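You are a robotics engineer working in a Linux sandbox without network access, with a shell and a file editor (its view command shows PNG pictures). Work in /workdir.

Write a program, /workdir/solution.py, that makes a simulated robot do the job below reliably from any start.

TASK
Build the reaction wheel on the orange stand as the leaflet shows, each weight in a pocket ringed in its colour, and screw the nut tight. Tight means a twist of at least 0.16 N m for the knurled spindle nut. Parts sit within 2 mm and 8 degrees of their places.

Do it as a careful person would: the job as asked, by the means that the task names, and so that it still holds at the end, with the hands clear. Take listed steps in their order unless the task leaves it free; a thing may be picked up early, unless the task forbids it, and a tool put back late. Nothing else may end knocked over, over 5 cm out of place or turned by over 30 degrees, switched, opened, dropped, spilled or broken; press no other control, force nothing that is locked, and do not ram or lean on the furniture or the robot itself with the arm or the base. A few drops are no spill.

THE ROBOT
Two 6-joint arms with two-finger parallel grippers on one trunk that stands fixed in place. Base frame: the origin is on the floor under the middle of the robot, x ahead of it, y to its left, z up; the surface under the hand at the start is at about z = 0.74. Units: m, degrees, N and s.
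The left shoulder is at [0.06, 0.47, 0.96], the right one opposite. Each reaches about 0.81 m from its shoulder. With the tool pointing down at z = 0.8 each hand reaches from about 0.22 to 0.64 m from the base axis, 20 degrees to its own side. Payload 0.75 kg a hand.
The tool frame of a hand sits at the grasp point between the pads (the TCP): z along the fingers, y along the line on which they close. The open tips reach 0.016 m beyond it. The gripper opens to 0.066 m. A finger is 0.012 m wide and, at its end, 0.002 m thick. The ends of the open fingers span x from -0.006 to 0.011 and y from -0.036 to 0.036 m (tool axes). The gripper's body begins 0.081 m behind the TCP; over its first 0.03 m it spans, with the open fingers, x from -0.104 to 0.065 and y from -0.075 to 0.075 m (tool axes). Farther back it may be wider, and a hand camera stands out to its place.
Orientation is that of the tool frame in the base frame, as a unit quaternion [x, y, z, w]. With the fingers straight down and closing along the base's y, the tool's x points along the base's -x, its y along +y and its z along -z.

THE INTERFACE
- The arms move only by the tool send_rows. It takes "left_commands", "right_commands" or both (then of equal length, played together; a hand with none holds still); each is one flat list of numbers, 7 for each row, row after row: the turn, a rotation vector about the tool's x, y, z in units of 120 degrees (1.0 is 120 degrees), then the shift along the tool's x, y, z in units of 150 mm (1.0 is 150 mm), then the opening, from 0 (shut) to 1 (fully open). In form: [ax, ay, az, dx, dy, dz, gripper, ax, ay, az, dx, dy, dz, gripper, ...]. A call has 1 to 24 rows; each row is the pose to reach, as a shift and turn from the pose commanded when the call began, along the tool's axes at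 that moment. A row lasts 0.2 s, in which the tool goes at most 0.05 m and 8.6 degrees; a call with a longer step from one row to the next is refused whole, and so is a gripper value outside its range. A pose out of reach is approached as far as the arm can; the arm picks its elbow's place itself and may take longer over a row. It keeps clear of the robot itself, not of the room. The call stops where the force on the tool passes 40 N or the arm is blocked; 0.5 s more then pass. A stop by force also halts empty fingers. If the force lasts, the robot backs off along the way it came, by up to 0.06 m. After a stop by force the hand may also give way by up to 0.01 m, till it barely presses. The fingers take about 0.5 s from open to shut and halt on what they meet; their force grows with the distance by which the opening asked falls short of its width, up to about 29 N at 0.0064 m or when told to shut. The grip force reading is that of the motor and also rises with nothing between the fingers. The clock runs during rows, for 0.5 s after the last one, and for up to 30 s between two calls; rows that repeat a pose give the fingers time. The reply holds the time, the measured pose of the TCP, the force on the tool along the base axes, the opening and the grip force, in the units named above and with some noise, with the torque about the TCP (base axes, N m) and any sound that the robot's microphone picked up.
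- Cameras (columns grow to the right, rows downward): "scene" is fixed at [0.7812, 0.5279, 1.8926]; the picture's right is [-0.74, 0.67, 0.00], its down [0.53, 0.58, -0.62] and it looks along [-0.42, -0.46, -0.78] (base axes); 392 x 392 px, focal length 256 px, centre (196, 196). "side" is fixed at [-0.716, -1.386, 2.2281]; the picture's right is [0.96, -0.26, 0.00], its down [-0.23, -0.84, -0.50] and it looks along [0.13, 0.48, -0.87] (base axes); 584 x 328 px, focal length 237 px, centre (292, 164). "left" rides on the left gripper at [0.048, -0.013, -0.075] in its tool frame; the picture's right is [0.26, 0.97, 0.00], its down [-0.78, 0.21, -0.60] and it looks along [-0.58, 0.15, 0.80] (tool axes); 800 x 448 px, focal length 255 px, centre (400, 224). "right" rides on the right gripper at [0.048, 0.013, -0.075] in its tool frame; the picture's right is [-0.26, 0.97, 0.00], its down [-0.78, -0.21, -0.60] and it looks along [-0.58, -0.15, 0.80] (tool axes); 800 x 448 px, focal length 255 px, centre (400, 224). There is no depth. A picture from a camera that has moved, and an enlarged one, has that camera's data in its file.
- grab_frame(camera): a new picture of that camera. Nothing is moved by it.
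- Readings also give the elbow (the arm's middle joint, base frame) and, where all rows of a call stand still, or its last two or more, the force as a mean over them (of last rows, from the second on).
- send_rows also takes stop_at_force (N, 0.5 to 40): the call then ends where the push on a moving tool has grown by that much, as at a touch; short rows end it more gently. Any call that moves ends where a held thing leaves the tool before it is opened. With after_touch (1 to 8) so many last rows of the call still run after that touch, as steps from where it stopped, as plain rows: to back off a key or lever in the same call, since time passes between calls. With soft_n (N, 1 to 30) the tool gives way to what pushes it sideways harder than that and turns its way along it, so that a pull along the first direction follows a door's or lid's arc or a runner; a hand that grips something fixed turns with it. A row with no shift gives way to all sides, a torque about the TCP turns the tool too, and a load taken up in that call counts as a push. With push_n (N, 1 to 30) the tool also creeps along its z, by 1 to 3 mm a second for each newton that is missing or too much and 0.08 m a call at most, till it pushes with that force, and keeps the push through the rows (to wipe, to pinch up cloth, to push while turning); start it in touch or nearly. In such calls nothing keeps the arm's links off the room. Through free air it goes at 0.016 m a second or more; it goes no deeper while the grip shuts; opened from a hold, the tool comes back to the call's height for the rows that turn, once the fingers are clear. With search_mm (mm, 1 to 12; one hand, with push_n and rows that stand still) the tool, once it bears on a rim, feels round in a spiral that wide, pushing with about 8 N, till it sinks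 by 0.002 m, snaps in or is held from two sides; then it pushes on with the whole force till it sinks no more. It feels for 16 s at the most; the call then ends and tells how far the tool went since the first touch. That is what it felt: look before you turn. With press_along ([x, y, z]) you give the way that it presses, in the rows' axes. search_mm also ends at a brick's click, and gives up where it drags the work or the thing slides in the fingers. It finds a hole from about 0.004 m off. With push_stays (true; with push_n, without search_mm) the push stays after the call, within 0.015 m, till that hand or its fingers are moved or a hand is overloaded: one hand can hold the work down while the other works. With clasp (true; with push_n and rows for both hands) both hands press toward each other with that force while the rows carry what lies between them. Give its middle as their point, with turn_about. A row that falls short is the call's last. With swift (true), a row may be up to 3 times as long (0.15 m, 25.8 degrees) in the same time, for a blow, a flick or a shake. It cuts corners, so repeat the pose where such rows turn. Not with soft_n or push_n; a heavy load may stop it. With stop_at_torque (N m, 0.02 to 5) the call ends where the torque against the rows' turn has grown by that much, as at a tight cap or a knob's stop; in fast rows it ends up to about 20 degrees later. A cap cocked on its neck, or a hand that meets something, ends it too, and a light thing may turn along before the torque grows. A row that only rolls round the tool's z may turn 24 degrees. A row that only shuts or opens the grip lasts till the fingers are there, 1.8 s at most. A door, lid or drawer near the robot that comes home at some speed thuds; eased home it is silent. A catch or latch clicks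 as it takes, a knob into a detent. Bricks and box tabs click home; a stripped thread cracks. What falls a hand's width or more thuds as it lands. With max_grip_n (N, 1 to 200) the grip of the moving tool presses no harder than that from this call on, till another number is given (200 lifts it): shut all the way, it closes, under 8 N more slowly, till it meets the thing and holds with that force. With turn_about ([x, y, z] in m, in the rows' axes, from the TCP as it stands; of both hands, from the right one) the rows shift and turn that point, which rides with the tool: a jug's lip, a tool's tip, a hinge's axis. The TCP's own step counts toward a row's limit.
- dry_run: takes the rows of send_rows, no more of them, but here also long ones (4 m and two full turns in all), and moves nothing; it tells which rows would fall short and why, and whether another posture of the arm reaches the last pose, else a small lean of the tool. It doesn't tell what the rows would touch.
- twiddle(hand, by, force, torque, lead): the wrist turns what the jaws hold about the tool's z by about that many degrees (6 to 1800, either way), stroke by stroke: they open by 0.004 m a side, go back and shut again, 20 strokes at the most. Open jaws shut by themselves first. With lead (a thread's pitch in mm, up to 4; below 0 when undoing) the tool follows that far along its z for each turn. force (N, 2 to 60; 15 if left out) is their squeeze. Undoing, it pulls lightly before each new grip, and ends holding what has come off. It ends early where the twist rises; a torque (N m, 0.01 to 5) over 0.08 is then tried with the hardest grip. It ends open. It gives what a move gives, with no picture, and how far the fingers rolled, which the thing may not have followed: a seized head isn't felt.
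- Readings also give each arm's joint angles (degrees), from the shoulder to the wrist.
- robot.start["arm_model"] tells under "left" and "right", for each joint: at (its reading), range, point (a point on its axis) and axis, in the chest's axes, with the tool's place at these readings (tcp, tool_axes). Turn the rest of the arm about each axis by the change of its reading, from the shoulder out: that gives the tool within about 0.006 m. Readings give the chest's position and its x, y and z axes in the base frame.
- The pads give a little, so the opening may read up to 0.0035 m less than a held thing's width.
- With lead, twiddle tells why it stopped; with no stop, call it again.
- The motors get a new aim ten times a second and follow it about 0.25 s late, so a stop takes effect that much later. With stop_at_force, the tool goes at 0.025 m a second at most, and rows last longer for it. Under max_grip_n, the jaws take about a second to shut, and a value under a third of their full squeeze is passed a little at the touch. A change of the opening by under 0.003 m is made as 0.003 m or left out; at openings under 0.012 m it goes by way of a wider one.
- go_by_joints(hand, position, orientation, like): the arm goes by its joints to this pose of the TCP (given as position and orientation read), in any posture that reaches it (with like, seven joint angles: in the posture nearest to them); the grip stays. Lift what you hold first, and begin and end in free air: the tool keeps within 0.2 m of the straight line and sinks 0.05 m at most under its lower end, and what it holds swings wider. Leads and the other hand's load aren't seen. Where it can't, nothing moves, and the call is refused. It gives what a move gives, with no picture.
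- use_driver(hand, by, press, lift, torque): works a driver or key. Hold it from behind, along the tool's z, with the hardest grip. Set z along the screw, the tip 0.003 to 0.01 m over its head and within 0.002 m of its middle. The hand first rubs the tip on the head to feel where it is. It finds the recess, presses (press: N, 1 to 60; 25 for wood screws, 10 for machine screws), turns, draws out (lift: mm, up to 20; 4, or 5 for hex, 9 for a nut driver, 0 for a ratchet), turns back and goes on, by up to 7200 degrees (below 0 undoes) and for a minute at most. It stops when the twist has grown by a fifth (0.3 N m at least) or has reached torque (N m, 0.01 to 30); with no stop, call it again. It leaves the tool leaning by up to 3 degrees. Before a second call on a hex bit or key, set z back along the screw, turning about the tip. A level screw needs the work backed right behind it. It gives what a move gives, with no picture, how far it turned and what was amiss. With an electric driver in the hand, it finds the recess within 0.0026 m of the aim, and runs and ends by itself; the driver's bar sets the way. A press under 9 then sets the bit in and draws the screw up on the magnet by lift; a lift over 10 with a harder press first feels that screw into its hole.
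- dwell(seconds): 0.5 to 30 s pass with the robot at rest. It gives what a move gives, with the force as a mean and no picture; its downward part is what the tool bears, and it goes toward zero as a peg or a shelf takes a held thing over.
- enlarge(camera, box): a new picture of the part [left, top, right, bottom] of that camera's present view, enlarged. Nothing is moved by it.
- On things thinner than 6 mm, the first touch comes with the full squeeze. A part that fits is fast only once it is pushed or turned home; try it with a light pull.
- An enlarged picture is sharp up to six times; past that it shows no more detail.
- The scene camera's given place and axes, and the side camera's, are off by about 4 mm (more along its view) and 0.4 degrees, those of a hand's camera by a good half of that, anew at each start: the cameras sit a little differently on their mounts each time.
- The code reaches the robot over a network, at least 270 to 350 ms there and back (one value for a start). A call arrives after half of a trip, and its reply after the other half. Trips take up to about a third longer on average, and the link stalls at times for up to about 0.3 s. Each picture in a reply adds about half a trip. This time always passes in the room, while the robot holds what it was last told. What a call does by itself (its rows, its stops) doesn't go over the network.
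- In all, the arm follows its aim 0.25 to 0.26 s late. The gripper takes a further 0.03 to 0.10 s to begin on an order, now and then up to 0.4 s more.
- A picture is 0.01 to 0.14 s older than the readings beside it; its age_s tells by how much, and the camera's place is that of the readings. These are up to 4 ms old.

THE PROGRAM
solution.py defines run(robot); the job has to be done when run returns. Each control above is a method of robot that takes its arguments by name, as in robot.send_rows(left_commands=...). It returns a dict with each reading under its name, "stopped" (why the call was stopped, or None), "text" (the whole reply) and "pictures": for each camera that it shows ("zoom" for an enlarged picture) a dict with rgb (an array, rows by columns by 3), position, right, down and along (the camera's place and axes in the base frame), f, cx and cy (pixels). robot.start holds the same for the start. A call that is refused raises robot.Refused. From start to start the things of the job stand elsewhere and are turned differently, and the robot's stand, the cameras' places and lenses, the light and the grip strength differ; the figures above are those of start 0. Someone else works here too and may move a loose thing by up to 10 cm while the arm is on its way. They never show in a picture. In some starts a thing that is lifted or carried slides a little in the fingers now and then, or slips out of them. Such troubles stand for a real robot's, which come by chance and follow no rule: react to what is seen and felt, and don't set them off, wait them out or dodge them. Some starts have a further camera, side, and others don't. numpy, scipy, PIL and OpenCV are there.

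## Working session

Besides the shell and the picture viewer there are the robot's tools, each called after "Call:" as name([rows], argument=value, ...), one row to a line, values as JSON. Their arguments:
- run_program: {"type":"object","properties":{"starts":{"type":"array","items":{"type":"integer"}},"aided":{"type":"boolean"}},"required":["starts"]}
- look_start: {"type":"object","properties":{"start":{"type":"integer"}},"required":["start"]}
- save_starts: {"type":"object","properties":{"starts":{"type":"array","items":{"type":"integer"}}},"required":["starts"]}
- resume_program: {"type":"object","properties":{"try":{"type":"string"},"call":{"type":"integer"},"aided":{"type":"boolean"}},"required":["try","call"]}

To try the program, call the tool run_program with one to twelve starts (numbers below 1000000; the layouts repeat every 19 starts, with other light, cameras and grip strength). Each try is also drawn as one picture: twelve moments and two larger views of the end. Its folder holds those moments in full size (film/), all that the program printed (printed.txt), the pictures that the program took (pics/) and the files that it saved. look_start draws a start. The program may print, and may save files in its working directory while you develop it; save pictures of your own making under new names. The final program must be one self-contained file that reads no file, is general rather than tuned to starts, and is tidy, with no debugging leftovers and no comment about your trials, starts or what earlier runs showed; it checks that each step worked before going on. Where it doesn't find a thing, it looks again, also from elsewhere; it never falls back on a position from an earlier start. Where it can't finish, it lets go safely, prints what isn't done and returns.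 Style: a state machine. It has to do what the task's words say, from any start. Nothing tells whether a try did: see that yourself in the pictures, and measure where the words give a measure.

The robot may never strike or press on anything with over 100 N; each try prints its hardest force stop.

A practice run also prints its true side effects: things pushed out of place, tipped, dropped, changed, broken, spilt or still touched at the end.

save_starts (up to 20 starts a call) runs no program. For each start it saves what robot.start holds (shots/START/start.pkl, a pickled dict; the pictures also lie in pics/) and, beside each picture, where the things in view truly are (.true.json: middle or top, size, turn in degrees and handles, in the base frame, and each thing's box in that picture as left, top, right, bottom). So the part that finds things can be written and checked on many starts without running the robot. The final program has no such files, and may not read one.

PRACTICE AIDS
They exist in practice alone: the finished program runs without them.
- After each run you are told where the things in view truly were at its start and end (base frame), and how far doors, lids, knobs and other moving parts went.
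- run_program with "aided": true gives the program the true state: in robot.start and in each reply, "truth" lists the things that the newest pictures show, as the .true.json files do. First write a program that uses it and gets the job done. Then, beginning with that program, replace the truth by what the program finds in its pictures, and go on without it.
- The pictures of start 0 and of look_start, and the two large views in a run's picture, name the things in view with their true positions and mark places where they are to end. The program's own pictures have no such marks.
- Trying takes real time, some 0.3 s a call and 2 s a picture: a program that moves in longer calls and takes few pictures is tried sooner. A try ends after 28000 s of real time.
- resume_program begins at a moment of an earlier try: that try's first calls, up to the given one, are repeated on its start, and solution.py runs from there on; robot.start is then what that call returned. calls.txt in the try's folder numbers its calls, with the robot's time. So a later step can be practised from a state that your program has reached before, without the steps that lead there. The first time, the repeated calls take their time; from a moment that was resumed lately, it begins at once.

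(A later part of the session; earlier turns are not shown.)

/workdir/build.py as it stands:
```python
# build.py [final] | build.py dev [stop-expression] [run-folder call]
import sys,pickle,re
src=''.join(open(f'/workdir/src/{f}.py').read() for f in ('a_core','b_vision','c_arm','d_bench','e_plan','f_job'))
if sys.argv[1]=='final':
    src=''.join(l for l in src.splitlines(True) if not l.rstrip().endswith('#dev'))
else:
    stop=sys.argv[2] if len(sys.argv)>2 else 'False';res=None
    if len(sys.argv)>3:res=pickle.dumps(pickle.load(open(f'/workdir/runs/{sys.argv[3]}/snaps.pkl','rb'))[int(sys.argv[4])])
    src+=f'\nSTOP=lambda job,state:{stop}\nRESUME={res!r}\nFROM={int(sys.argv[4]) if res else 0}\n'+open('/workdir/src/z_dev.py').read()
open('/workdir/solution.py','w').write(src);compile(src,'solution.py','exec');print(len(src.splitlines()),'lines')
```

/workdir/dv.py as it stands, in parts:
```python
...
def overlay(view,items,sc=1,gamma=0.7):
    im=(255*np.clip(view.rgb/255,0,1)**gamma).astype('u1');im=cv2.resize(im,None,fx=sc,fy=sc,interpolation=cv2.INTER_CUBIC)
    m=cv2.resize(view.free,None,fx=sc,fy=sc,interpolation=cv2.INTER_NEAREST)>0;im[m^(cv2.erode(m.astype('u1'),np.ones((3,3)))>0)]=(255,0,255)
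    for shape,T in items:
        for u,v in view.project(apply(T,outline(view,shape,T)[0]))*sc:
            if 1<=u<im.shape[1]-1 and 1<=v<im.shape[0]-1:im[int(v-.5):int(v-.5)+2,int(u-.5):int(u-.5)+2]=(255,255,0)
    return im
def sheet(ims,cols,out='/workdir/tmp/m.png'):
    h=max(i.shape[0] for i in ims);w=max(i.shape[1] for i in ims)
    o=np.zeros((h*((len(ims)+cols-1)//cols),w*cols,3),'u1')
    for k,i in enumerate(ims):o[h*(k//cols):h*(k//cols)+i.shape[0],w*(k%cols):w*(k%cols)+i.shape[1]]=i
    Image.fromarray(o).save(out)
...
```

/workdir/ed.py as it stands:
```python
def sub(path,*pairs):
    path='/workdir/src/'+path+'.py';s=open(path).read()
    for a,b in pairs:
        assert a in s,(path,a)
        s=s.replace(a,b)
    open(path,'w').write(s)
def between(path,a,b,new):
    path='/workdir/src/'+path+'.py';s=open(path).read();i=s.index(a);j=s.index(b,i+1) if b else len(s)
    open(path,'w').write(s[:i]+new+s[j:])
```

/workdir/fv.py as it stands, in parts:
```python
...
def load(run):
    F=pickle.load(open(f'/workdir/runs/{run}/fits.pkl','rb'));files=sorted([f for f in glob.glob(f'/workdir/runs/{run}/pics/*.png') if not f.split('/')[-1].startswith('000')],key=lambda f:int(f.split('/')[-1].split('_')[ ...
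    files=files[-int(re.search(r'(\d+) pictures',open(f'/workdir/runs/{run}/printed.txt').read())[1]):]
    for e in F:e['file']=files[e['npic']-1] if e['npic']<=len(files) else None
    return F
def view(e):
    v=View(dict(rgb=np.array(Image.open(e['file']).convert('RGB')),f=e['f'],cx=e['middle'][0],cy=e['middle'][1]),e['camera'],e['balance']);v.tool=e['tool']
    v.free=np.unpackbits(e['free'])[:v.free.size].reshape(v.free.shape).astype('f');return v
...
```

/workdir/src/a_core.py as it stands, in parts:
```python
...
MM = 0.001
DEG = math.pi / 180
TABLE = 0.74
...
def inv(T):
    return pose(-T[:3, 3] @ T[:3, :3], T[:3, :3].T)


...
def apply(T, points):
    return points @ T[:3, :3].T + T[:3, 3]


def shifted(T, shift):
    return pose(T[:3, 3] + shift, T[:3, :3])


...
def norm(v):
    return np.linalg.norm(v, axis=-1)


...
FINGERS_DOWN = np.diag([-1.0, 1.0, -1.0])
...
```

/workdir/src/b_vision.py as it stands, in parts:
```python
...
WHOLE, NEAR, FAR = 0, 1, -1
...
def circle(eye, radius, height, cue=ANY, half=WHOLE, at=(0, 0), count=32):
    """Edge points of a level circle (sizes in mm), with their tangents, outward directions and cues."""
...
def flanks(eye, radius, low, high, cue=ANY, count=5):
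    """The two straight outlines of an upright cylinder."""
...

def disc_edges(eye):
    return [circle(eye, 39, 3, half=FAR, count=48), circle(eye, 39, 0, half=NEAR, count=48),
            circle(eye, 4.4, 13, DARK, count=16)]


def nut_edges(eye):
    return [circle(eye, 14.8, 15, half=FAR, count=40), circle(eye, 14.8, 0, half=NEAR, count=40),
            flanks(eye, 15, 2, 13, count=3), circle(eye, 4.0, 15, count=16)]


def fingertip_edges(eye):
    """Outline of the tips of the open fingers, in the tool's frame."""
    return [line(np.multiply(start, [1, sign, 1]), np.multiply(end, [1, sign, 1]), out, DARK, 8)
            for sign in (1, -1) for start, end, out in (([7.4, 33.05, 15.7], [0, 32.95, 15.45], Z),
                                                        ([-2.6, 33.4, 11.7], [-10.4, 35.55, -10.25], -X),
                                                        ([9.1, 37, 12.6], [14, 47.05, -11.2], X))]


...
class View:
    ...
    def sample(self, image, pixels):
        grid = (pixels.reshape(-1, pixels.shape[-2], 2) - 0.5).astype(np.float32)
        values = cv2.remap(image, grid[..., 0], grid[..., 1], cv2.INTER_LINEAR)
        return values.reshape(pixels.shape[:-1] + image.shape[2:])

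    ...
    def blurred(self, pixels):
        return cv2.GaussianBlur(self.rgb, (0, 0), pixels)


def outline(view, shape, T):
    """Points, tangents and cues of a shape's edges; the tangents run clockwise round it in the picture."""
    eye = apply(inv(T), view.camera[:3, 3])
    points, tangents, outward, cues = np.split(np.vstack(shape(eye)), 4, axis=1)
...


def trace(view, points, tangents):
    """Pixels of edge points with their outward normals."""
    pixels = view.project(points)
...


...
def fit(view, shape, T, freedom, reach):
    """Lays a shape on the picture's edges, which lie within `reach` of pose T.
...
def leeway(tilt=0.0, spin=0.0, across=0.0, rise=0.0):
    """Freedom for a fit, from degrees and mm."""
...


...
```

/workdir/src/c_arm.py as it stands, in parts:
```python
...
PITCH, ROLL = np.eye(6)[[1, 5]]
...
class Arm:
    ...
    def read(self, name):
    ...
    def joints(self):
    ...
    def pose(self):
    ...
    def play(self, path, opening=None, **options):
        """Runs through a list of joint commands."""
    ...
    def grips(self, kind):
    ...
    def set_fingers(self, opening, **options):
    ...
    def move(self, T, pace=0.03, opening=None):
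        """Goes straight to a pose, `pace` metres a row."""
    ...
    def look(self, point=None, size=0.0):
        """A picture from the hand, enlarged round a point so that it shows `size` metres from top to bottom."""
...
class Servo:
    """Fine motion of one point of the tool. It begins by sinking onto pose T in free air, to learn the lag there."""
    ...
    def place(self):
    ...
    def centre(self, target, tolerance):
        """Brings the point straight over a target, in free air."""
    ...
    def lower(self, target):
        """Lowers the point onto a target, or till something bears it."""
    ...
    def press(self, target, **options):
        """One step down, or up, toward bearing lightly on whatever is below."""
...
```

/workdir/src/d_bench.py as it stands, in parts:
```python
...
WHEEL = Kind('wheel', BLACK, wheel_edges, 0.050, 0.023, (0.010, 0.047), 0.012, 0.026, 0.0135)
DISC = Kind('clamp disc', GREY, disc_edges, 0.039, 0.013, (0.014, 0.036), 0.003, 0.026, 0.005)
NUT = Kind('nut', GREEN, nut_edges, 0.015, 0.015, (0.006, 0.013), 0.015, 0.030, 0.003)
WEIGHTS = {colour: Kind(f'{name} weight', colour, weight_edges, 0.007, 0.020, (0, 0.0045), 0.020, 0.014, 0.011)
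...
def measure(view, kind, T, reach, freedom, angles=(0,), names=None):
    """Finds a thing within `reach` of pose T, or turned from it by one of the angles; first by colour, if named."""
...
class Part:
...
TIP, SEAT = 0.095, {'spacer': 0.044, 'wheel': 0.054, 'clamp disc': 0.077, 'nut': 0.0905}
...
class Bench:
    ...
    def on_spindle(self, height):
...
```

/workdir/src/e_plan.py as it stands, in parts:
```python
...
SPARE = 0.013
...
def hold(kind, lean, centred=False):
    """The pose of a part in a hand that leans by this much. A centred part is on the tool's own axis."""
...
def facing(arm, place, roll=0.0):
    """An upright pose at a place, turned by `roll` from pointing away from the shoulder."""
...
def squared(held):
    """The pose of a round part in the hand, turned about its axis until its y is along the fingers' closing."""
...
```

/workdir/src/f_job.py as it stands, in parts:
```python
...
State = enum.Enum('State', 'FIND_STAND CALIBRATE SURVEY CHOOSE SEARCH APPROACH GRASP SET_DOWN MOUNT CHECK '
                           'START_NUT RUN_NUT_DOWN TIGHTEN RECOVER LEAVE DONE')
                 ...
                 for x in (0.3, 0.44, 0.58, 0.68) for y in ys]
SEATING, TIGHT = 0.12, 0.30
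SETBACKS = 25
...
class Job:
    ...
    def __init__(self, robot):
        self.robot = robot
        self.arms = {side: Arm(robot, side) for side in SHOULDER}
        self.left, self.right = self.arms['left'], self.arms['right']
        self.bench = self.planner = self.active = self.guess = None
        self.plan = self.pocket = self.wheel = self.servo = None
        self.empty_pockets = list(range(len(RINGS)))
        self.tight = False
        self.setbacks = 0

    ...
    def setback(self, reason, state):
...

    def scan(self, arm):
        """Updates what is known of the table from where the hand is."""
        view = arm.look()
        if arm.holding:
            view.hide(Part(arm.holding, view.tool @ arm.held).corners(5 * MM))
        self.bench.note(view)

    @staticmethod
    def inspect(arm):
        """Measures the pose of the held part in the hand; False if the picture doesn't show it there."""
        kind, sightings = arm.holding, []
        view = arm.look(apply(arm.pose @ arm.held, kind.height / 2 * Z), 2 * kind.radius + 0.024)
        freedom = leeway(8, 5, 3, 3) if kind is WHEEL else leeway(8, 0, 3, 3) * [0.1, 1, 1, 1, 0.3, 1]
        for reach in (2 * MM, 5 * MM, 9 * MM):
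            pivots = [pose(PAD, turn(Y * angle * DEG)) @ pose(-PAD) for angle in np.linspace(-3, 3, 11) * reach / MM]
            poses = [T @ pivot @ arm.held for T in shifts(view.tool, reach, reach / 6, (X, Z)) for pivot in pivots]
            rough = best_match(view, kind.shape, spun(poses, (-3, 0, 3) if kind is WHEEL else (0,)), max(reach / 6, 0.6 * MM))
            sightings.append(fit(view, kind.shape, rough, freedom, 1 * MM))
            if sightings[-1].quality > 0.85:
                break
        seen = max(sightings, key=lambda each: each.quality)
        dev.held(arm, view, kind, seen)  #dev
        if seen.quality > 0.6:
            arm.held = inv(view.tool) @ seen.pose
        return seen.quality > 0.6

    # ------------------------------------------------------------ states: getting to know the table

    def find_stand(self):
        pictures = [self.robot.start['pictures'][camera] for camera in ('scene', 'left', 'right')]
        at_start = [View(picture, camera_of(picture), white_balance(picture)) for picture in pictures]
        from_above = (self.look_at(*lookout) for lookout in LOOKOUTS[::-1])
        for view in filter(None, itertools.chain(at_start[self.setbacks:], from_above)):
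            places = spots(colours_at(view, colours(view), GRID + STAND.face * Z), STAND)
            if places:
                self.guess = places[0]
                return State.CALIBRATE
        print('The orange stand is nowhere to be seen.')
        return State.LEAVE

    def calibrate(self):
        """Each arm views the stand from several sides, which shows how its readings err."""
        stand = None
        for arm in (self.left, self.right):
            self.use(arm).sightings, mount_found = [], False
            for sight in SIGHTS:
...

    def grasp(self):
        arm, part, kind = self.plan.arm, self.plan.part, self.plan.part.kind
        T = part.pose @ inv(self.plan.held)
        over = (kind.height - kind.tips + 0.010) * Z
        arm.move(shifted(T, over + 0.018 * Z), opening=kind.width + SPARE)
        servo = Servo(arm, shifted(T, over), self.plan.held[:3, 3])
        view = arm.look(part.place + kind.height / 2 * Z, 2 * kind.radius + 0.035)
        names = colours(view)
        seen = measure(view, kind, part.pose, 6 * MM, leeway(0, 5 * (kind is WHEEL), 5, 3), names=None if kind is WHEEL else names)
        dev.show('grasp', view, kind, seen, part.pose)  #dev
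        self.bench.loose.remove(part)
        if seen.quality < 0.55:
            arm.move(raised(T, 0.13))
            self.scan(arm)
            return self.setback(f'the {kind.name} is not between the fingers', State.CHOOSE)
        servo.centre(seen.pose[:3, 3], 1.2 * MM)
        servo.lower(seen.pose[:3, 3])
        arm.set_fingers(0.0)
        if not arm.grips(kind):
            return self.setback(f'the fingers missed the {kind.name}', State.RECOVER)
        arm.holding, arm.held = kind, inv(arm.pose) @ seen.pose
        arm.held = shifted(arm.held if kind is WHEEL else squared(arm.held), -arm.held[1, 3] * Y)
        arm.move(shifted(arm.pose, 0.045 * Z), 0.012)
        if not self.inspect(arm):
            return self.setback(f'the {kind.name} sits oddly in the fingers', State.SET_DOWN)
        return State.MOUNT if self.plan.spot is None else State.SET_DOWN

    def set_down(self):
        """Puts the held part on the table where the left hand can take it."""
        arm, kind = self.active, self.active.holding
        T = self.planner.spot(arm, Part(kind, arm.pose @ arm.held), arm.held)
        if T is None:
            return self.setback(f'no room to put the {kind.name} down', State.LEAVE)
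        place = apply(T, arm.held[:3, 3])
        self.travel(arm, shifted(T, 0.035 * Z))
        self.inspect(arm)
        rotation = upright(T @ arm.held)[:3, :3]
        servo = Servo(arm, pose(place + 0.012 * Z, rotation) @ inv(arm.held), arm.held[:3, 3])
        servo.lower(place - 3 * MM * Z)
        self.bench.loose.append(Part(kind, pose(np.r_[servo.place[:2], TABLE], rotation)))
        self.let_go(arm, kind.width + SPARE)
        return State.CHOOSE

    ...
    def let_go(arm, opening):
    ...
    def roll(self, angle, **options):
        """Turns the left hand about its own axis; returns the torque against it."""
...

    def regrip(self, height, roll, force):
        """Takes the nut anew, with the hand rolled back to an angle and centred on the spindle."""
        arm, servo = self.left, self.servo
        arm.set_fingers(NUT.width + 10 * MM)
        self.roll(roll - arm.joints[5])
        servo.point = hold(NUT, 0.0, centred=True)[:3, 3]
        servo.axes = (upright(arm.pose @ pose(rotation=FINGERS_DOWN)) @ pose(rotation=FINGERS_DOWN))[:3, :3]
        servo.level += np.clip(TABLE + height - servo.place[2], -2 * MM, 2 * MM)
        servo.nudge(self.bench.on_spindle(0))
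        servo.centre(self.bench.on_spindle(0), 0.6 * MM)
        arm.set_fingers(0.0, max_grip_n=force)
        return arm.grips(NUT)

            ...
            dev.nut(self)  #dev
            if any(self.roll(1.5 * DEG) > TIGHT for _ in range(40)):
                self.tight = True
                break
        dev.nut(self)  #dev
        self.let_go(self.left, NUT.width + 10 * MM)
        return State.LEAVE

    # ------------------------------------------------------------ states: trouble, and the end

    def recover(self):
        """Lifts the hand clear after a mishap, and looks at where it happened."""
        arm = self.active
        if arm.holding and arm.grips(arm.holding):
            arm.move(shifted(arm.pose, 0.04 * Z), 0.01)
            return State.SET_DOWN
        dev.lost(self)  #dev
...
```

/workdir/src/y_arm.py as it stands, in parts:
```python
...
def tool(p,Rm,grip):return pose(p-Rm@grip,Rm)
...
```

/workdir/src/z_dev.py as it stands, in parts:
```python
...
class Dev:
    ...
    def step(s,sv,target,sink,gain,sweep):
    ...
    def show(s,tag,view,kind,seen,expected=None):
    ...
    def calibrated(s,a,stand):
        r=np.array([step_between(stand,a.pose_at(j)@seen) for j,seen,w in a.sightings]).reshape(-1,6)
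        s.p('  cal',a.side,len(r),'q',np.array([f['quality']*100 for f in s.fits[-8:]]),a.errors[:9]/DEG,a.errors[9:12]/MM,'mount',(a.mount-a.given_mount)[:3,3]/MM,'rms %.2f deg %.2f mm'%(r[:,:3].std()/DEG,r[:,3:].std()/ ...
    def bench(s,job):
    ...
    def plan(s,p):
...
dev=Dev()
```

View /workdir/tmp/m.png

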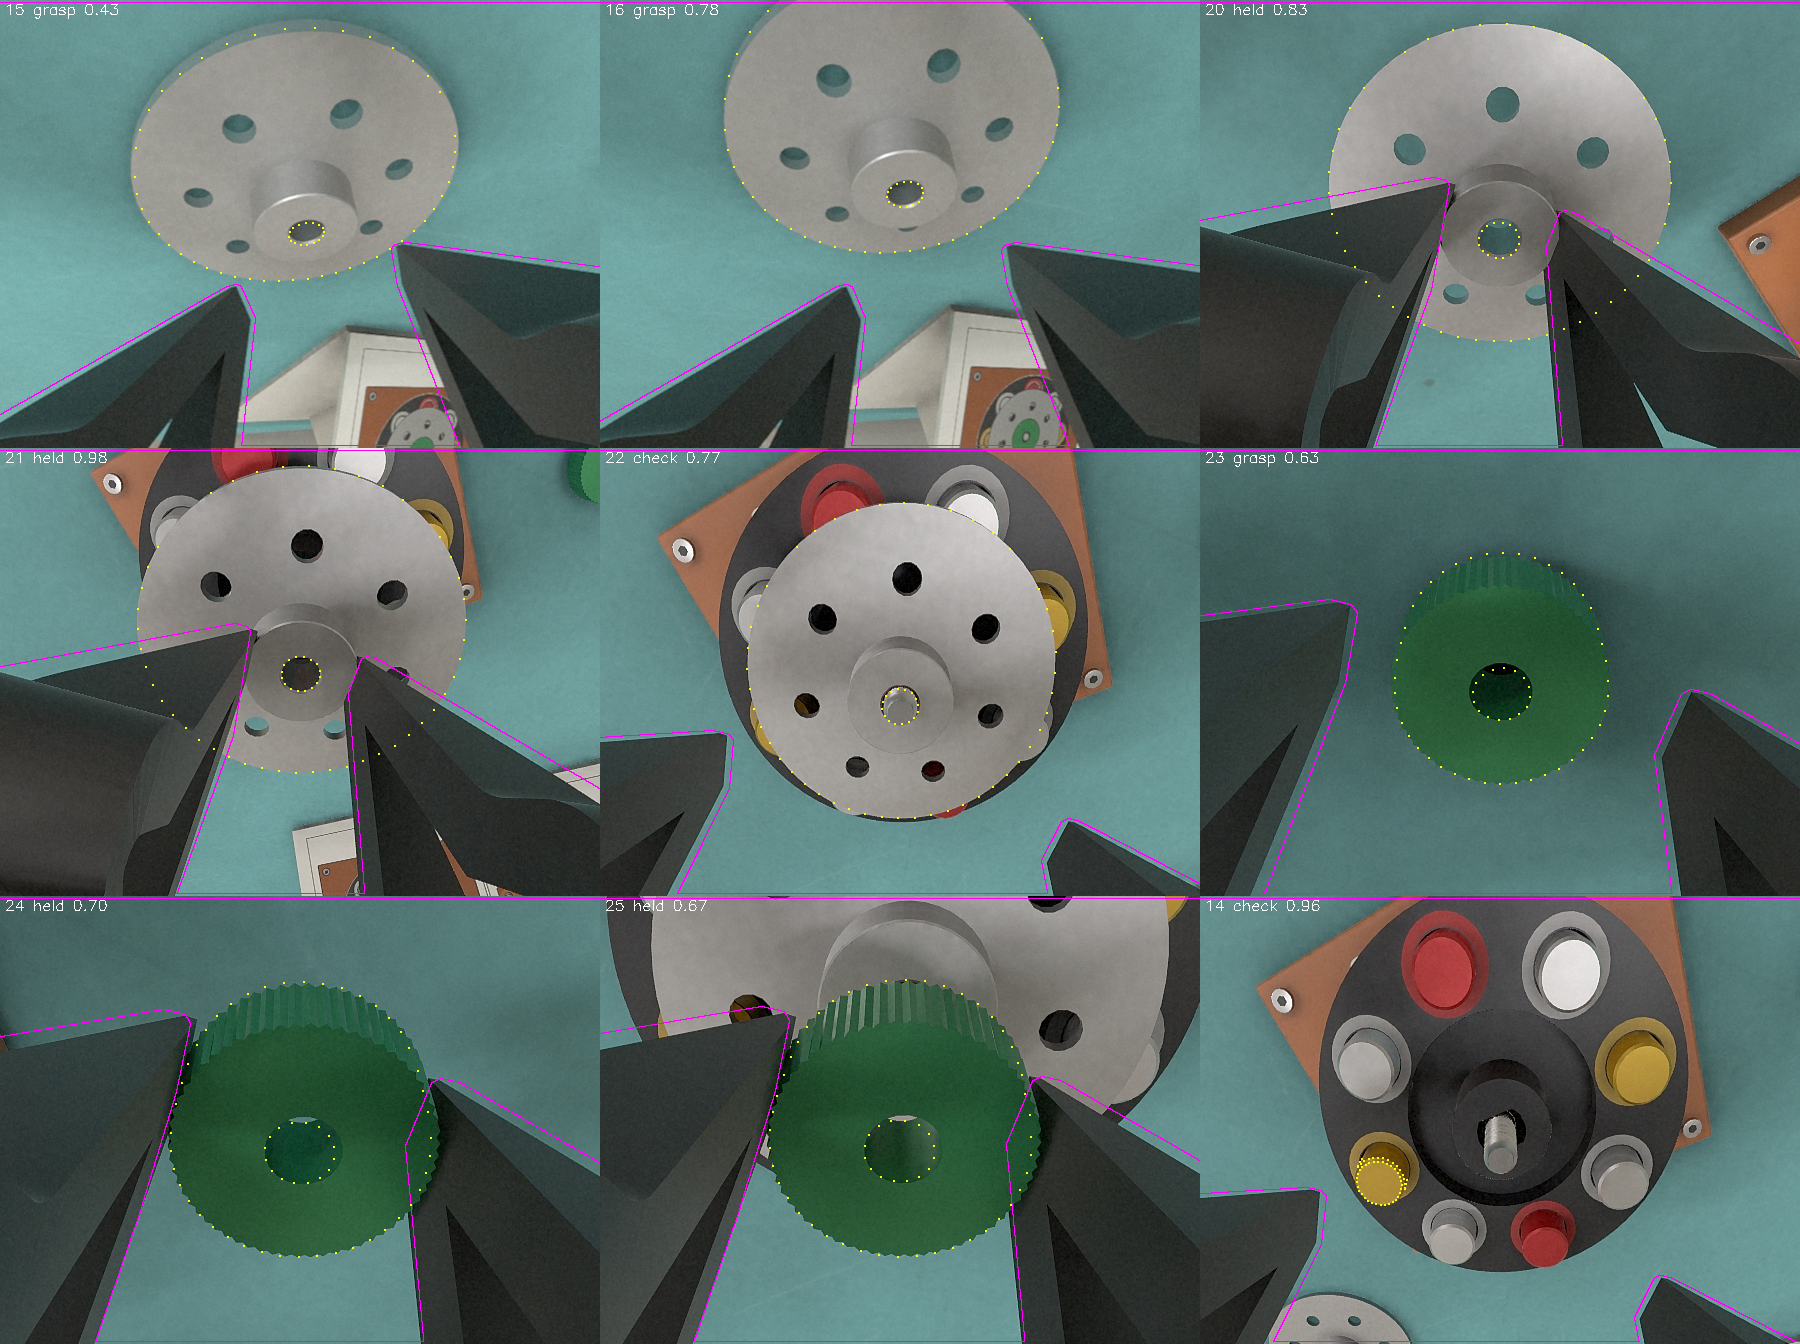

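```bash
cd /workdir && cat > t2.py <<'E'
exec(open('/workdir/fv.py').read().split("if __name__")[0])
F=load('022_start0')
def scan(v,T,rs,z,half):
    im=v.blurred(0.8);out=[]
    for r in rs:
        p,t,c=outline(v,lambda e:[circle(e,r,z,half=half,count=90)],T);px,n=trace(v,apply(T,p),t@T[:3,:3].T)
        s=norm(v.sample(im,px-n*.8)-v.sample(im,px+n*.8));f=v.sample(v.free,px);out.append((f*s/(s+25)).sum()/(f.sum()+1))
    out=np.array(out);pk=[i for i in range(1,len(rs)-1) if out[i]>=out[i-1] and out[i]>=out[i+1]];pk=sorted(pk,key=lambda i:-out[i])[:2]
    return ' '.join('%.2f(%.2f)'%(rs[i],out[i]) for i in pk)
disc=lambda eye:[circle(eye,39,3,count=64)]
nut=lambda eye:[circle(eye,14.8,15,count=64),circle(eye,14.8,0,half=NEAR,count=64),circle(eye,4.35,15,count=24)]
for i in (15,16,17,19,20,21,22):
    e=F[i];v=view(e);s=fit(v,disc,e['pose'],leeway(0.5,0,5,5),3*MM);T=s.pose
    print(i,'q%.2f'%s.quality,(T[:3,3]-e['pose'][:3,3])/MM,'z%.1f'%((T[2,3]-TABLE)/MM),'boss',scan(v,T,np.arange(11,14,.05),13,FAR),'|',scan(v,T,np.arange(11,14,.05),13,NEAR),'| foot',scan(v,T,np.arange(11,14,.05),3,NEAR),'bore',scan(v,T,np.arange(3.5,5.5,.05),13,FAR),'|',scan(v,T,np.arange(3.5,5.5,.05),13,NEAR))
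for i in (23,24,25):
    e=F[i];v=view(e);s=fit(v,nut,e['pose'],leeway(4,0,5,5),1*MM);T=s.pose;h=inv(v.tool)@T
    print(i,'q%.2f'%s.quality,h[:3,3]/MM,h[:3,2]/DEG,'z%.1f'%((T[2,3]-TABLE)/MM),'top',scan(v,T,np.arange(14,16,.05),15,FAR),'|',scan(v,T,np.arange(14,16,.05),15,NEAR),'| foot',scan(v,T,np.arange(14,16,.05),0,NEAR),'bore',scan(v,T,np.arange(3.5,5.5,.05),15,FAR),'|',scan(v,T,np.arange(3.5,5.5,.05),15,NEAR))
print([ (t['name'],t['size']) for t in F[23]['truth']+F[15]['truth']])
E
python3 t2.py
```

```text
15 q0.98 [-1.5  -0.83  0.81] z0.3 boss 12.65(0.27) 13.65(0.11) | 13.35(0.48) 12.65(0.43) | foot 12.85(0.29) 13.70(0.10) bore 3.80(0.68) 4.35(0.45) | 4.70(0.71)
16 q1.00 [-0.02 -0.    0.03] z0.4 boss 12.60(0.35) 11.20(0.07) | 13.25(0.48) 12.65(0.45) | foot 12.85(0.28) 11.75(0.10) bore 3.85(0.67) 4.70(0.45) | 4.75(0.70) 3.85(0.16)
17 q1.00 [-0.03 -0.04  0.07] z46.9 boss 12.70(0.25) | 12.70(0.58) 13.55(0.29) | foot 12.70(0.24) 13.50(0.10) bore 3.70(0.61) | 4.65(0.71)
19 q1.00 [-0.04  0.05  0.04] z0.7 boss 12.95(0.19) 12.60(0.16) | 12.95(0.44) 13.70(0.14) | foot 12.95(0.49) 11.35(0.17) bore 4.20(0.64) 4.85(0.42) | 4.55(0.67)
20 q1.00 [-0.08  0.17 -0.27] z42.4 boss 12.75(0.41) 13.85(0.10) | 13.15(0.52) 12.65(0.44) | foot 12.95(0.30) 11.05(0.18) bore 4.85(0.52) 4.15(0.39) | 4.90(0.50)
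21 q0.98 [-0.13 -0.01  0.38] z105.9 boss 12.80(0.43) 11.90(0.18) | 12.55(0.51) 13.05(0.47) | foot 12.85(0.33) 11.05(0.16) bore 4.20(0.66) 4.95(0.37) | 4.50(0.62)
22 q0.94 [-0.18  0.05 -0.25] z77.9 boss 12.90(0.33) 12.40(0.13) | 13.05(0.49) 13.70(0.17) | foot 12.95(0.56) 11.50(0.20) bore 4.95(0.56) 4.30(0.33) | 4.25(0.76) 4.90(0.73)
23 q0.66 [-3.41  0.   40.72] [  3.54  -0.8  -57.18] z-1.2 top 14.75(0.28) | 14.95(0.13) 15.70(0.09) | foot 14.80(0.17) bore 4.30(0.50) 5.05(0.06) | 4.35(0.56) 5.30(0.06)
24 q0.72 [ 0.52  0.55 19.15] [  3.44  -0.35 -57.19] z42.1 top 14.75(0.41) | 14.95(0.20) 15.70(0.11) | foot 14.55(0.28) 15.60(0.08) bore 4.40(0.38) 3.55(0.06) | 4.35(0.34) 3.75(0.19)
25 q0.81 [ 0.63  0.7  18.8 ] [  3.75  -1.78 -57.15] z109.6 top 14.60(0.41) 15.65(0.11) | 14.90(0.20) 15.80(0.16) | foot 14.60(0.32) 14.05(0.17) bore 4.35(0.34) 5.05(0.05) | 4.25(0.45) 3.60(0.23)
[('pocketed reaction wheel', [0.099, 0.099, 0.023]), ('brass rim weight', [0.014, 0.014, 0.02]), ('steel rim weight', [0.014, 0.014, 0.02]), ('aluminium rim weight', [0.014, 0.014, 0.02]), ('steel rim weight', [0.014, 0.014, 0.02]), ('steel rim weight', [0.014, 0.014, 0.02]), ('aluminium rim weight', [0.014, 0.014, 0.02]), ('steel rim weight', [0.014, 0.014, 0.02]), ('clamp disc', [0.078, 0.078, 0.013]), ('knurled spindle nut', [0.03, 0.03, 0.015]), ('leaflet', [0.42, 0.193, 0.265]), ('pocketed reaction wheel', [0.099, 0.099, 0.023]), ('brass rim weight', [0.014, 0.014, 0.02]), ('steel rim weight', [0.014, 0.014, 0.02]), ('aluminium rim weight', [0.014, 0.014, 0.02]), ('steel rim weight', [0.014, 0.014, 0.02]), ('brass rim weight', [0.014, 0.014, 0.02]), ('steel rim weight', [0.014, 0.014, 0.02]), ('aluminium rim weight', [0.014, 0.014, 0.02]), ('steel rim weight', [0.014, 0.014, 0.02]), ('clamp disc', [0.078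, 0.078, 0.013]), ('knurled spindle nut', [0.03, 0.03, 0.015]), ('leaflet', [0.42, 0.193, 0.265])]
```

```bash
cd /workdir && cat > t2.py <<'E'
exec(open('/workdir/fv.py').read().split("if __name__")[0])
F=load('022_start0')
def scan(v,T,r,zs,half):
    im=v.blurred(1.5);out=[]
    for z in zs:
        p,t,c=outline(v,lambda e:[circle(e,r,z,half=half,count=180)],T);px,n=trace(v,apply(T,p),t@T[:3,:3].T)
        s=norm(v.sample(im,px-n*1.5)-v.sample(im,px+n*1.5));f=v.sample(v.free,px)*(n[:,1]<-0.8);out.append((f*s/(s+25)).sum()/(f.sum()+1))
    out=np.array(out);pk=[i for i in range(1,len(zs)-1) if out[i]>=out[i-1] and out[i]>=out[i+1]];pk=sorted(pk,key=lambda i:-out[i])[:3]
    return ' '.join('%.2f(%.2f)'%(zs[i],out[i]) for i in pk)
nut=lambda eye:[circle(eye,14.75,15,count=90),circle(eye,4.33,15,count=40)]
ims=[]
for i in (23,24,25):
    e=F[i];v=view(e);T=pose(e['pose'][:3,3],F[23]['pose'][:3,:3] if i==23 else (v.tool@pose(rotation=FINGERS_DOWN))[:3,:3]);T=shifted(T,apply(e['pose'],.015*Z)-apply(T,.015*Z));s=fit(v,nut,T,leeway(0,0,5,5),1*MM);T=s.pose;h=inv(v.tool)@T
    print(i,'q%.2f'%s.quality,h[:3,3]/MM,h[:3,2]/DEG,'z%.1f'%((T[2,3]-TABLE)/MM),'foot',scan(v,T,14.75,np.arange(-3,20,.1),NEAR))
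    ims.append(overlay(v,[(nut,T)],2,0.55)[130:760,480:1120])
sheet(ims,3)
E
python3 t2.py
```

```text
23 q0.82 [-1.32 -0.47 38.4 ] [  0.14  -0.31 -57.29] z1.2 foot 4.10(0.26) 0.40(0.17) 15.10(0.16)
24 q0.94 [ 2.99 -0.09 16.38] [ -0.    0.  -57.3] z44.8 foot 4.20(0.51) 15.20(0.28) 12.70(0.08)
25 q0.89 [ 3.   -0.08 16.37] [ -0.    0.  -57.3] z112.1 foot 4.10(0.46) 15.00(0.24) 7.40(0.19)
```

View /workdir/tmp/m.png

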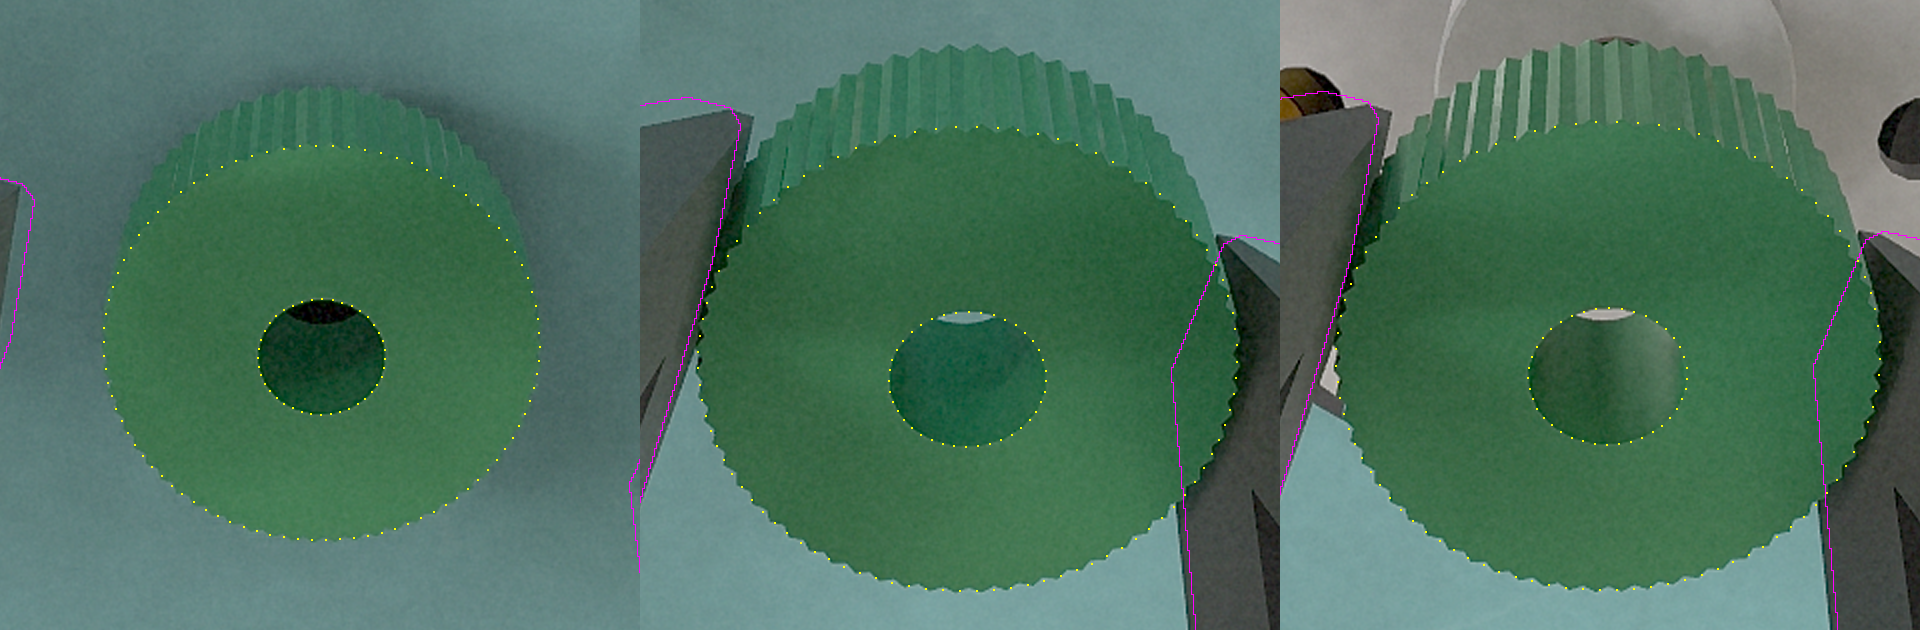

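```bash
cd /workdir && python3 - <<'E'
exec(open('ed.py').read())
between('b_vision','def disc_edges','def fingertip_edges','''def disc_edges(eye):
    return [circle(eye, 39, 3, count=64), circle(eye, 12.85, 12.9, count=20), circle(eye, 13, 3, half=NEAR, count=16)]


def nut_edges(eye):
    return [circle(eye, 14.72, 15, count=48), circle(eye, 14.72, 4.1, half=NEAR, count=48),
            flanks(eye, 15, 6, 13, count=3), circle(eye, 4.33, 15, count=20)]


''')
sub('d_bench',("0.015, 0.030, 0.003)","0.015, 0.030, 0.004)"))
between('f_job','    def grasp(self):','    def set_down(','''    @staticmethod
    def seize(arm, part, held, **grip):
        """Comes down over a part, measures its place and shuts the fingers on it; False if it isn't there."""
        kind, T = part.kind, part.pose @ inv(held)
        over = (kind.height - kind.tips + 0.010) * Z
        arm.move(shifted(T, over + 0.018 * Z), opening=kind.width + SPARE)
        servo = Servo(arm, shifted(T, over), held[:3, 3])
        view = arm.look(part.place + kind.height / 2 * Z, 2 * kind.radius + 0.035)
        seen = measure(view, kind, part.pose, 6 * MM, leeway(0, 5 * (kind is WHEEL), 5, 3))
        dev.show('grasp', view, kind, seen, part.pose)  #dev
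        if seen.quality < 0.6:
            return False
        part.pose = seen.pose
        servo.centre(part.place, 1.2 * MM)
        servo.lower(part.place)
        arm.set_fingers(0.0, **grip)
        return arm.grips(kind)

    def grasp(self):
        arm, part, kind = self.plan.arm, self.plan.part, self.plan.part.kind
        self.bench.loose.remove(part)
        if not self.seize(arm, part, self.plan.held):
            return self.setback(f'the {kind.name} is not between the fingers', State.RECOVER)
        held = inv(arm.pose) @ part.pose
        arm.holding, arm.held = kind, shifted(held if kind is WHEEL else squared(held), -held[1, 3] * Y)
        arm.move(shifted(arm.pose, 0.045 * Z), 0.012)
        if not self.inspect(arm):
            return self.setback(f'the {kind.name} sits oddly in the fingers', State.SET_DOWN)
        return State.MOUNT if self.plan.spot is None else State.SET_DOWN

''')
between('f_job','    def regrip(','    # ------------------------------------------------------------ states: trouble','''    def regrip(self, roll, force):
        """Takes the nut on the spindle anew, with the hand rolled back to an angle; False if it isn't there."""
        arm = self.left
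        arm.set_fingers(NUT.width + SPARE)
        self.roll(-roll - arm.joints[5])
        self.nut.pose = facing(arm, self.nut.place, roll)
        return self.seize(arm, self.nut, hold(NUT, 0.0, centred=True), max_grip_n=force)

    def start_nut(self):
        """Sets the nut on the spindle, gives it a first turn, and tries with a light pull whether the thread took."""
        arm, servo, tip = self.left, self.servo, self.bench.on_spindle(TIP)
        for _ in range(10):
            servo.press(tip)
            if servo.load > 2.5:
                break
        servo.press(tip, sweep=1.2 * MM)
        self.drag = [self.roll(STROKE - arm.joints[5])]
        resting, height = arm.command, servo.place[2]
        arm.play([resting - PITCH * k * DEG for k in (1.5, 2.5, 3.4)])
        dev.step(servo, tip, 0, 0, 0)  #dev
        if servo.place[2] > height + 3.5 * MM:
            arm.move(shifted(arm.pose, 0.025 * Z), 0.008)
            return self.setback('the nut did not take the thread', State.MOUNT)
        arm.play([resting - PITCH * 1 * DEG] * 2)
        self.nut = Part(NUT, pose(tip))
        return State.RUN_NUT_DOWN

    def run_nut_down(self):
        """Turns the nut stroke by stroke with a light grip, till it meets the disc."""
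        for _ in range(8):
            if not self.regrip(STROKE, 10):
                return self.setback('the nut is not on the spindle', State.RECOVER)
            while self.left.joints[5] < STROKE - 15 * DEG:
                self.drag.append(self.roll(30 * DEG))
                if self.drag[-1] > np.median(self.drag) + SEATING:
                    return State.TIGHTEN
        return self.setback('the nut turns without end', State.LEAVE)

    def tighten(self):
        """Turns the nut in small steps with the full grip, till the torque is well over what is asked."""
        for _ in range(3):
            self.regrip(30 * DEG, 200)
            dev.nut(self)  #dev
            if any(self.roll(1.5 * DEG) > np.median(self.drag) + TIGHT for _ in range(40)):
                self.tight = True
                break
        dev.nut(self)  #dev
        self.let_go(self.left, NUT.width + 10 * MM)
        return State.LEAVE

''')
sub('f_job',("SEATING, TIGHT = 0.12, 0.30","SEATING, TIGHT = 0.08, 0.24\nSTROKE = 150 * DEG"),("self.wheel = self.servo = None","self.wheel = self.servo = self.nut = None\n        self.drag = []"))
sub('z_dev',("a.errors[9:12]/MM,'mount'","a.errors[9:12]/MM,'hand',a.errors[12:15]/DEG,a.errors[15:]/MM,'mount'"))
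E
grep -n '== ' runs/022_start0/log.txt | sed -n '/CHECK call 737/,+4p'; python3 build.py dev "job.setbacks>2" 022_start0 737
```

```text
174:== CHECK call 737 t1021
176:== CHOOSE call 739 t1022
178:== APPROACH call 739 t1022
179:== GRASP call 741 t1025
191:== MOUNT call 756 t1042
1450 lines
```

Call:
resume_program(try="022_start0", call=737, aided=true)

```text
start 0: the program ran to its end; ended at 1226 s after 154 calls; force stops 0; side effects: none; picture: runs/023_start0/film.png
truly, at the start (base frame, m): spacer ring middle [0.4, 0.207, 0.745], turned -93.0 degrees; pocketed reaction wheel middle [0.555, 0.369, 0.751], turned -61.0 degrees; brass rim weight middle [0.371, -0.063, 0.75], turned -86.0 degrees; steel rim weight middle [0.369, 0.055, 0.75], turned -113.0 degrees; aluminium rim weight middle [0.327, -0.113, 0.75], turned -63.0 degrees; steel rim weight middle [0.552, -0.109, 0.75], turned -74.0 degrees; brass rim weight middle [0.382, -0.005, 0.75], turned -55.0 degrees; steel rim weight middle [0.397, -0.145, 0.75], turned -106.0 degrees; steel rim weight middle [0.497, -0.061, 0.75], turned -85.0 degrees; clamp disc middle [0.589, -0.025, 0.746], turned -84.0 degrees; knurled spindle nut middle [0.513, 0.229, 0.747], turned -57.0 degrees
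truly, at the end (base frame, m): pocketed reaction wheel middle [0.492, 0.11, 0.805], turned -90.0 degrees; brass rim weight middle [0.492, 0.147, 0.807], turned -62.0 degrees; steel rim weight middle [0.466, 0.136, 0.807], turned -99.0 degrees; aluminium rim weight middle [0.455, 0.11, 0.807], turned -40.0 degrees; steel rim weight middle [0.466, 0.084, 0.807], turned -42.0 degrees; brass rim weight middle [0.492, 0.073, 0.807], turned -27.0 degrees; steel rim weight middle [0.519, 0.136, 0.807], turned -61.0 degrees; aluminium rim weight middle [0.529, 0.11, 0.807], turned -116.0 degrees; steel rim weight middle [0.518, 0.084, 0.807], turned -55.0 degrees; clamp disc middle [0.492, 0.11, 0.823], turned -62.0 degrees; knurled spindle nut middle [0.492, 0.11, 0.838], turned 122.0 degrees
The wheel is built and the nut is tight.
real 352 s, cpu 2 s, 891 calls, 14 pictures
```

```bash
cd /workdir && awk '/plan left nut/,0' runs/023_start0/log.txt | grep -v ' sw 0.0' | cut -c1-120 | awk 'NR<22 || NR>42'; grep -A2 'roll 149' runs/023_start0/log.txt | head -3
```

```text
  plan left nut [513.  229.3 740. ] cost 0.2 lean 0 joints [-26.7  47.4  74.5  -3.   59.    1.6] None
== APPROACH call 741 t1022
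== GRASP call 743 t1024
  #1 grasp nut q 0.85 seen 1.00 off [-1.1  0.   1.3] [0. 0. 0.]
  #2 held nut q 1.00 seen 0.91 foot [-0.5 -0.1 19.8] change [ 0.1 -0.1  0.3] [0.4 0.1 0. ] gap 0.0288 29.4
== MOUNT call 757 t1040
  #3 held nut q 0.95 seen 0.92 foot [-0.4 -0.1 19.7] change [ 0.1  0.  -0.1] [-0.1  0.2  0. ] gap 0.0288 28.6
== START_NUT call 763 t1049
    765 d  -0.0  -0.0 z  96.2 (  1.2) lvl 106.3 load  3.2 sink -1.6 g 0.0 sw 1.2 rot [-0.1 -0.3  0.1] F [ 1.1 -0.6  4.2]
    766 roll 149.5 lag 0.41 tq [-0.08, 0.06, 0.05] foot [-2.8 -0.2 95.8] F [-1.5  0.2 -1.3] 0.0288 29.1
== RUN_NUT_DOWN call 768 t1059
    770 roll -149.7 lag -0.40 tq [-0.02, -0.01, 0.04] foot [-1.   1.3 96.4] F [ 0.  -1.5 -1.5] 0.0427 0.1
  #4 grasp nut q 0.97 seen 1.00 off [-2.1  0.1  0.5] [-0. -0. -0.]
    786 roll -118.9 lag 0.58 tq [0.05, 0.01, 0.03] foot [-1.9  1.4 94.4] F [ 0.8 -0.9  1.1] 0.029 8.7
    787 roll -88.7 lag 0.41 tq [0.04, 0.09, 0.06] foot [-1.1  1.4 94.3] F [ 1.7 -0.4  1.1] 0.029 8.6
    788 roll -59.0 lag 0.70 tq [-0.01, 0.02, 0.05] foot [-0.5  1.1 94.1] F [-1.4  1.9  0.9] 0.029 8.2
    789 roll -28.7 lag 0.37 tq [0.03, 0.1, 0.02] foot [ 0.1  0.4 93.9] F [-1.1  2.3  3.7] 0.029 8.7
    790 roll 1.5 lag 0.20 tq [-0.09, -0.13, 0.06] foot [ 0.2 -0.6 93.6] F [-3.1  2.4 -1. ] 0.0286 8.3
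    791 roll 31.2 lag 0.46 tq [0.15, 0.06, 0.01] foot [-0.3 -1.4 93.4] F [ 1.  -1.6  3.9] 0.0286 8.5
    792 roll 61.2 lag 0.44 tq [0.04, 0.06, 0.01] foot [-1.1 -1.9 93.3] F [ 1.2 -1.5  4.5] 0.0286 8.3
    793 roll 91.0 lag 0.68 tq [-0.09, -0.15, 0.02] foot [-2.1 -1.8 93.2] F [-3.1  4.   0.2] 0.0286 8.7
    835 roll 31.1 lag 0.30 tq [0.06, 0.06, 0.04] foot [-0.9 -0.1 86.7] F [-0.1 -1.7  2.6] 0.0286 8.4
    836 roll 61.1 lag 0.36 tq [0.05, 0.03, 0.05] foot [-1.  -0.3 86.5] F [ 0.7 -0.5  0.6] 0.0286 8.4
    837 roll 91.1 lag 0.32 tq [0.08, 0.08, 0.04] foot [-1.4 -0.5 86.4] F [-0.4  0.9  0.4] 0.0286 8.0
    838 roll 121.2 lag 0.26 tq [-0.05, -0.08, 0.04] foot [-1.8 -0.7 85.8] F [-0.1 -0.6  4.4] 0.0288 8.3
    839 roll 150.8 lag 0.60 tq [-0.05, -0.04, 0.04] foot [-2.3 -0.3 85.9] F [-0.3  0.4 -0.2] 0.0286 7.8
    841 roll -149.3 lag -0.59 tq [0.05, 0.07, -0.04] foot [-3.1  1.3 85.2] F [ 0.1 -1.3  1.1] 0.0427 0.1
  #7 grasp nut q 0.99 seen 1.00 off [-0.2  0.2 -1.2] [-0. -0. -0.]
    852 roll -119.1 lag 0.68 tq [-0.02, -0.1, 0.01] foot [-2.  -0.5 90.2] F [-3.6  2.   5.2] 0.0286 9.3
    853 roll -89.0 lag 0.58 tq [-0.03, -0.06, 0.05] foot [-2.3 -0.2 90.1] F [-5.6  4.2  3.3] 0.0286 8.6
    854 roll -58.9 lag 0.47 tq [-0.09, -0.05, 0.04] foot [-2.1  0.2 89.5] F [-8.5  7.   1.8] 0.0286 8.2
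    855 roll -28.9 lag 0.49 tq [0.1, 0.12, 0.02] foot [-1.5  0.6 88.5] F [-0.6  1.1  6. ] 0.0288 8.2
    856 roll 1.1 lag 0.53 tq [0.07, 0.12, 0.06] foot [-1.2  0.3 88.2] F [-3.   2.4  4.9] 0.0286 8.8
    857 roll 31.1 lag 0.43 tq [0.05, 0.01, 0.03] foot [-0.8 -0.1 88.3] F [-1.1  2.1  1.9] 0.0286 8.1
    858 roll 60.2 lag 1.37 tq [0.03, 0.05, 0.15] foot [-1.1 -1.1 88.2] F [-1.9  1.4  3.3] 0.0288 9.5
== TIGHTEN call 858 t1186
    860 roll -29.6 lag -0.45 tq [0.02, -0.01, 0.01] foot [ 0.2  0.7 87.8] F [-0.6  0.9 -0.6] 0.043 0.0
  #8 grasp nut q 0.98 seen 1.00 off [ 1.2  0.4 -0.6] [-0.  0. -0.]
  nut [(133.0, [0.831, 0.846])]
    876 roll -28.0 lag 1.25 tq [0.13, 0.06, 0.18] foot [-0.3  0.6 92.2] F [-1.9  1.2  5.8] 0.0286 28.9
    877 roll -26.5 lag 1.30 tq [0.14, 0.07, 0.17] foot [-0.3  0.5 92.1] F [ 1.5 -1.5  7.1] 0.0286 29.2
    878 roll -25.5 lag 1.79 tq [0.08, -0.12, 0.19] foot [-0.3  0.5 92.1] F [-4.2  3.3  3.9] 0.0286 28.9
    879 roll -24.0 lag 1.74 tq [0.03, -0.2, 0.25] foot [-0.3  0.4 92.1] F [-4.2  2.6  4.1] 0.0286 29.1
    880 roll -22.6 lag 1.87 tq [0.16, 0.06, 0.19] foot [-0.3  0.4 92.1] F [ 0.9 -2.2  7.4] 0.0286 29.1
    881 roll -21.1 lag 1.89 tq [0.09, -0.01, 0.25] foot [-0.1  0.4 92. ] F [ 2.9 -1.4  7.3] 0.0286 28.3
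    882 roll -19.5 lag 1.84 tq [0.06, 0.08, 0.24] foot [-0.1  0.3 92. ] F [ 0.8 -1.   6.9] 0.0286 29.1
    883 roll -18.3 lag 2.12 tq [0.12, 0.09, 0.22] foot [-0.1  0.3 92. ] F [ 1.4 -1.   7.5] 0.0286 29.2
    884 roll -16.8 lag 2.09 tq [0.09, 0.05, 0.29] foot [-0.1  0.3 92. ] F [ 0.2 -2.5  7.3] 0.0288 28.5
  nut [(122.0, [0.831, 0.846])]
== LEAVE call 887 t1219
    766 roll 149.5 lag 0.41 tq [-0.08, 0.06, 0.05] foot [-2.8 -0.2 95.8] F [-1.5  0.2 -1.3] 0.0288 29.1
    767 d  -2.7  -0.2 z  95.8 (  0.8) lvl 106.3 load -6.8 sink 0.0 g 0.0 sw 0.0 rot [   1.     0.8 -148.5] F [ 8.3 -6.7 -5.8]
== RUN_NUT_DOWN call 768 t1059
```

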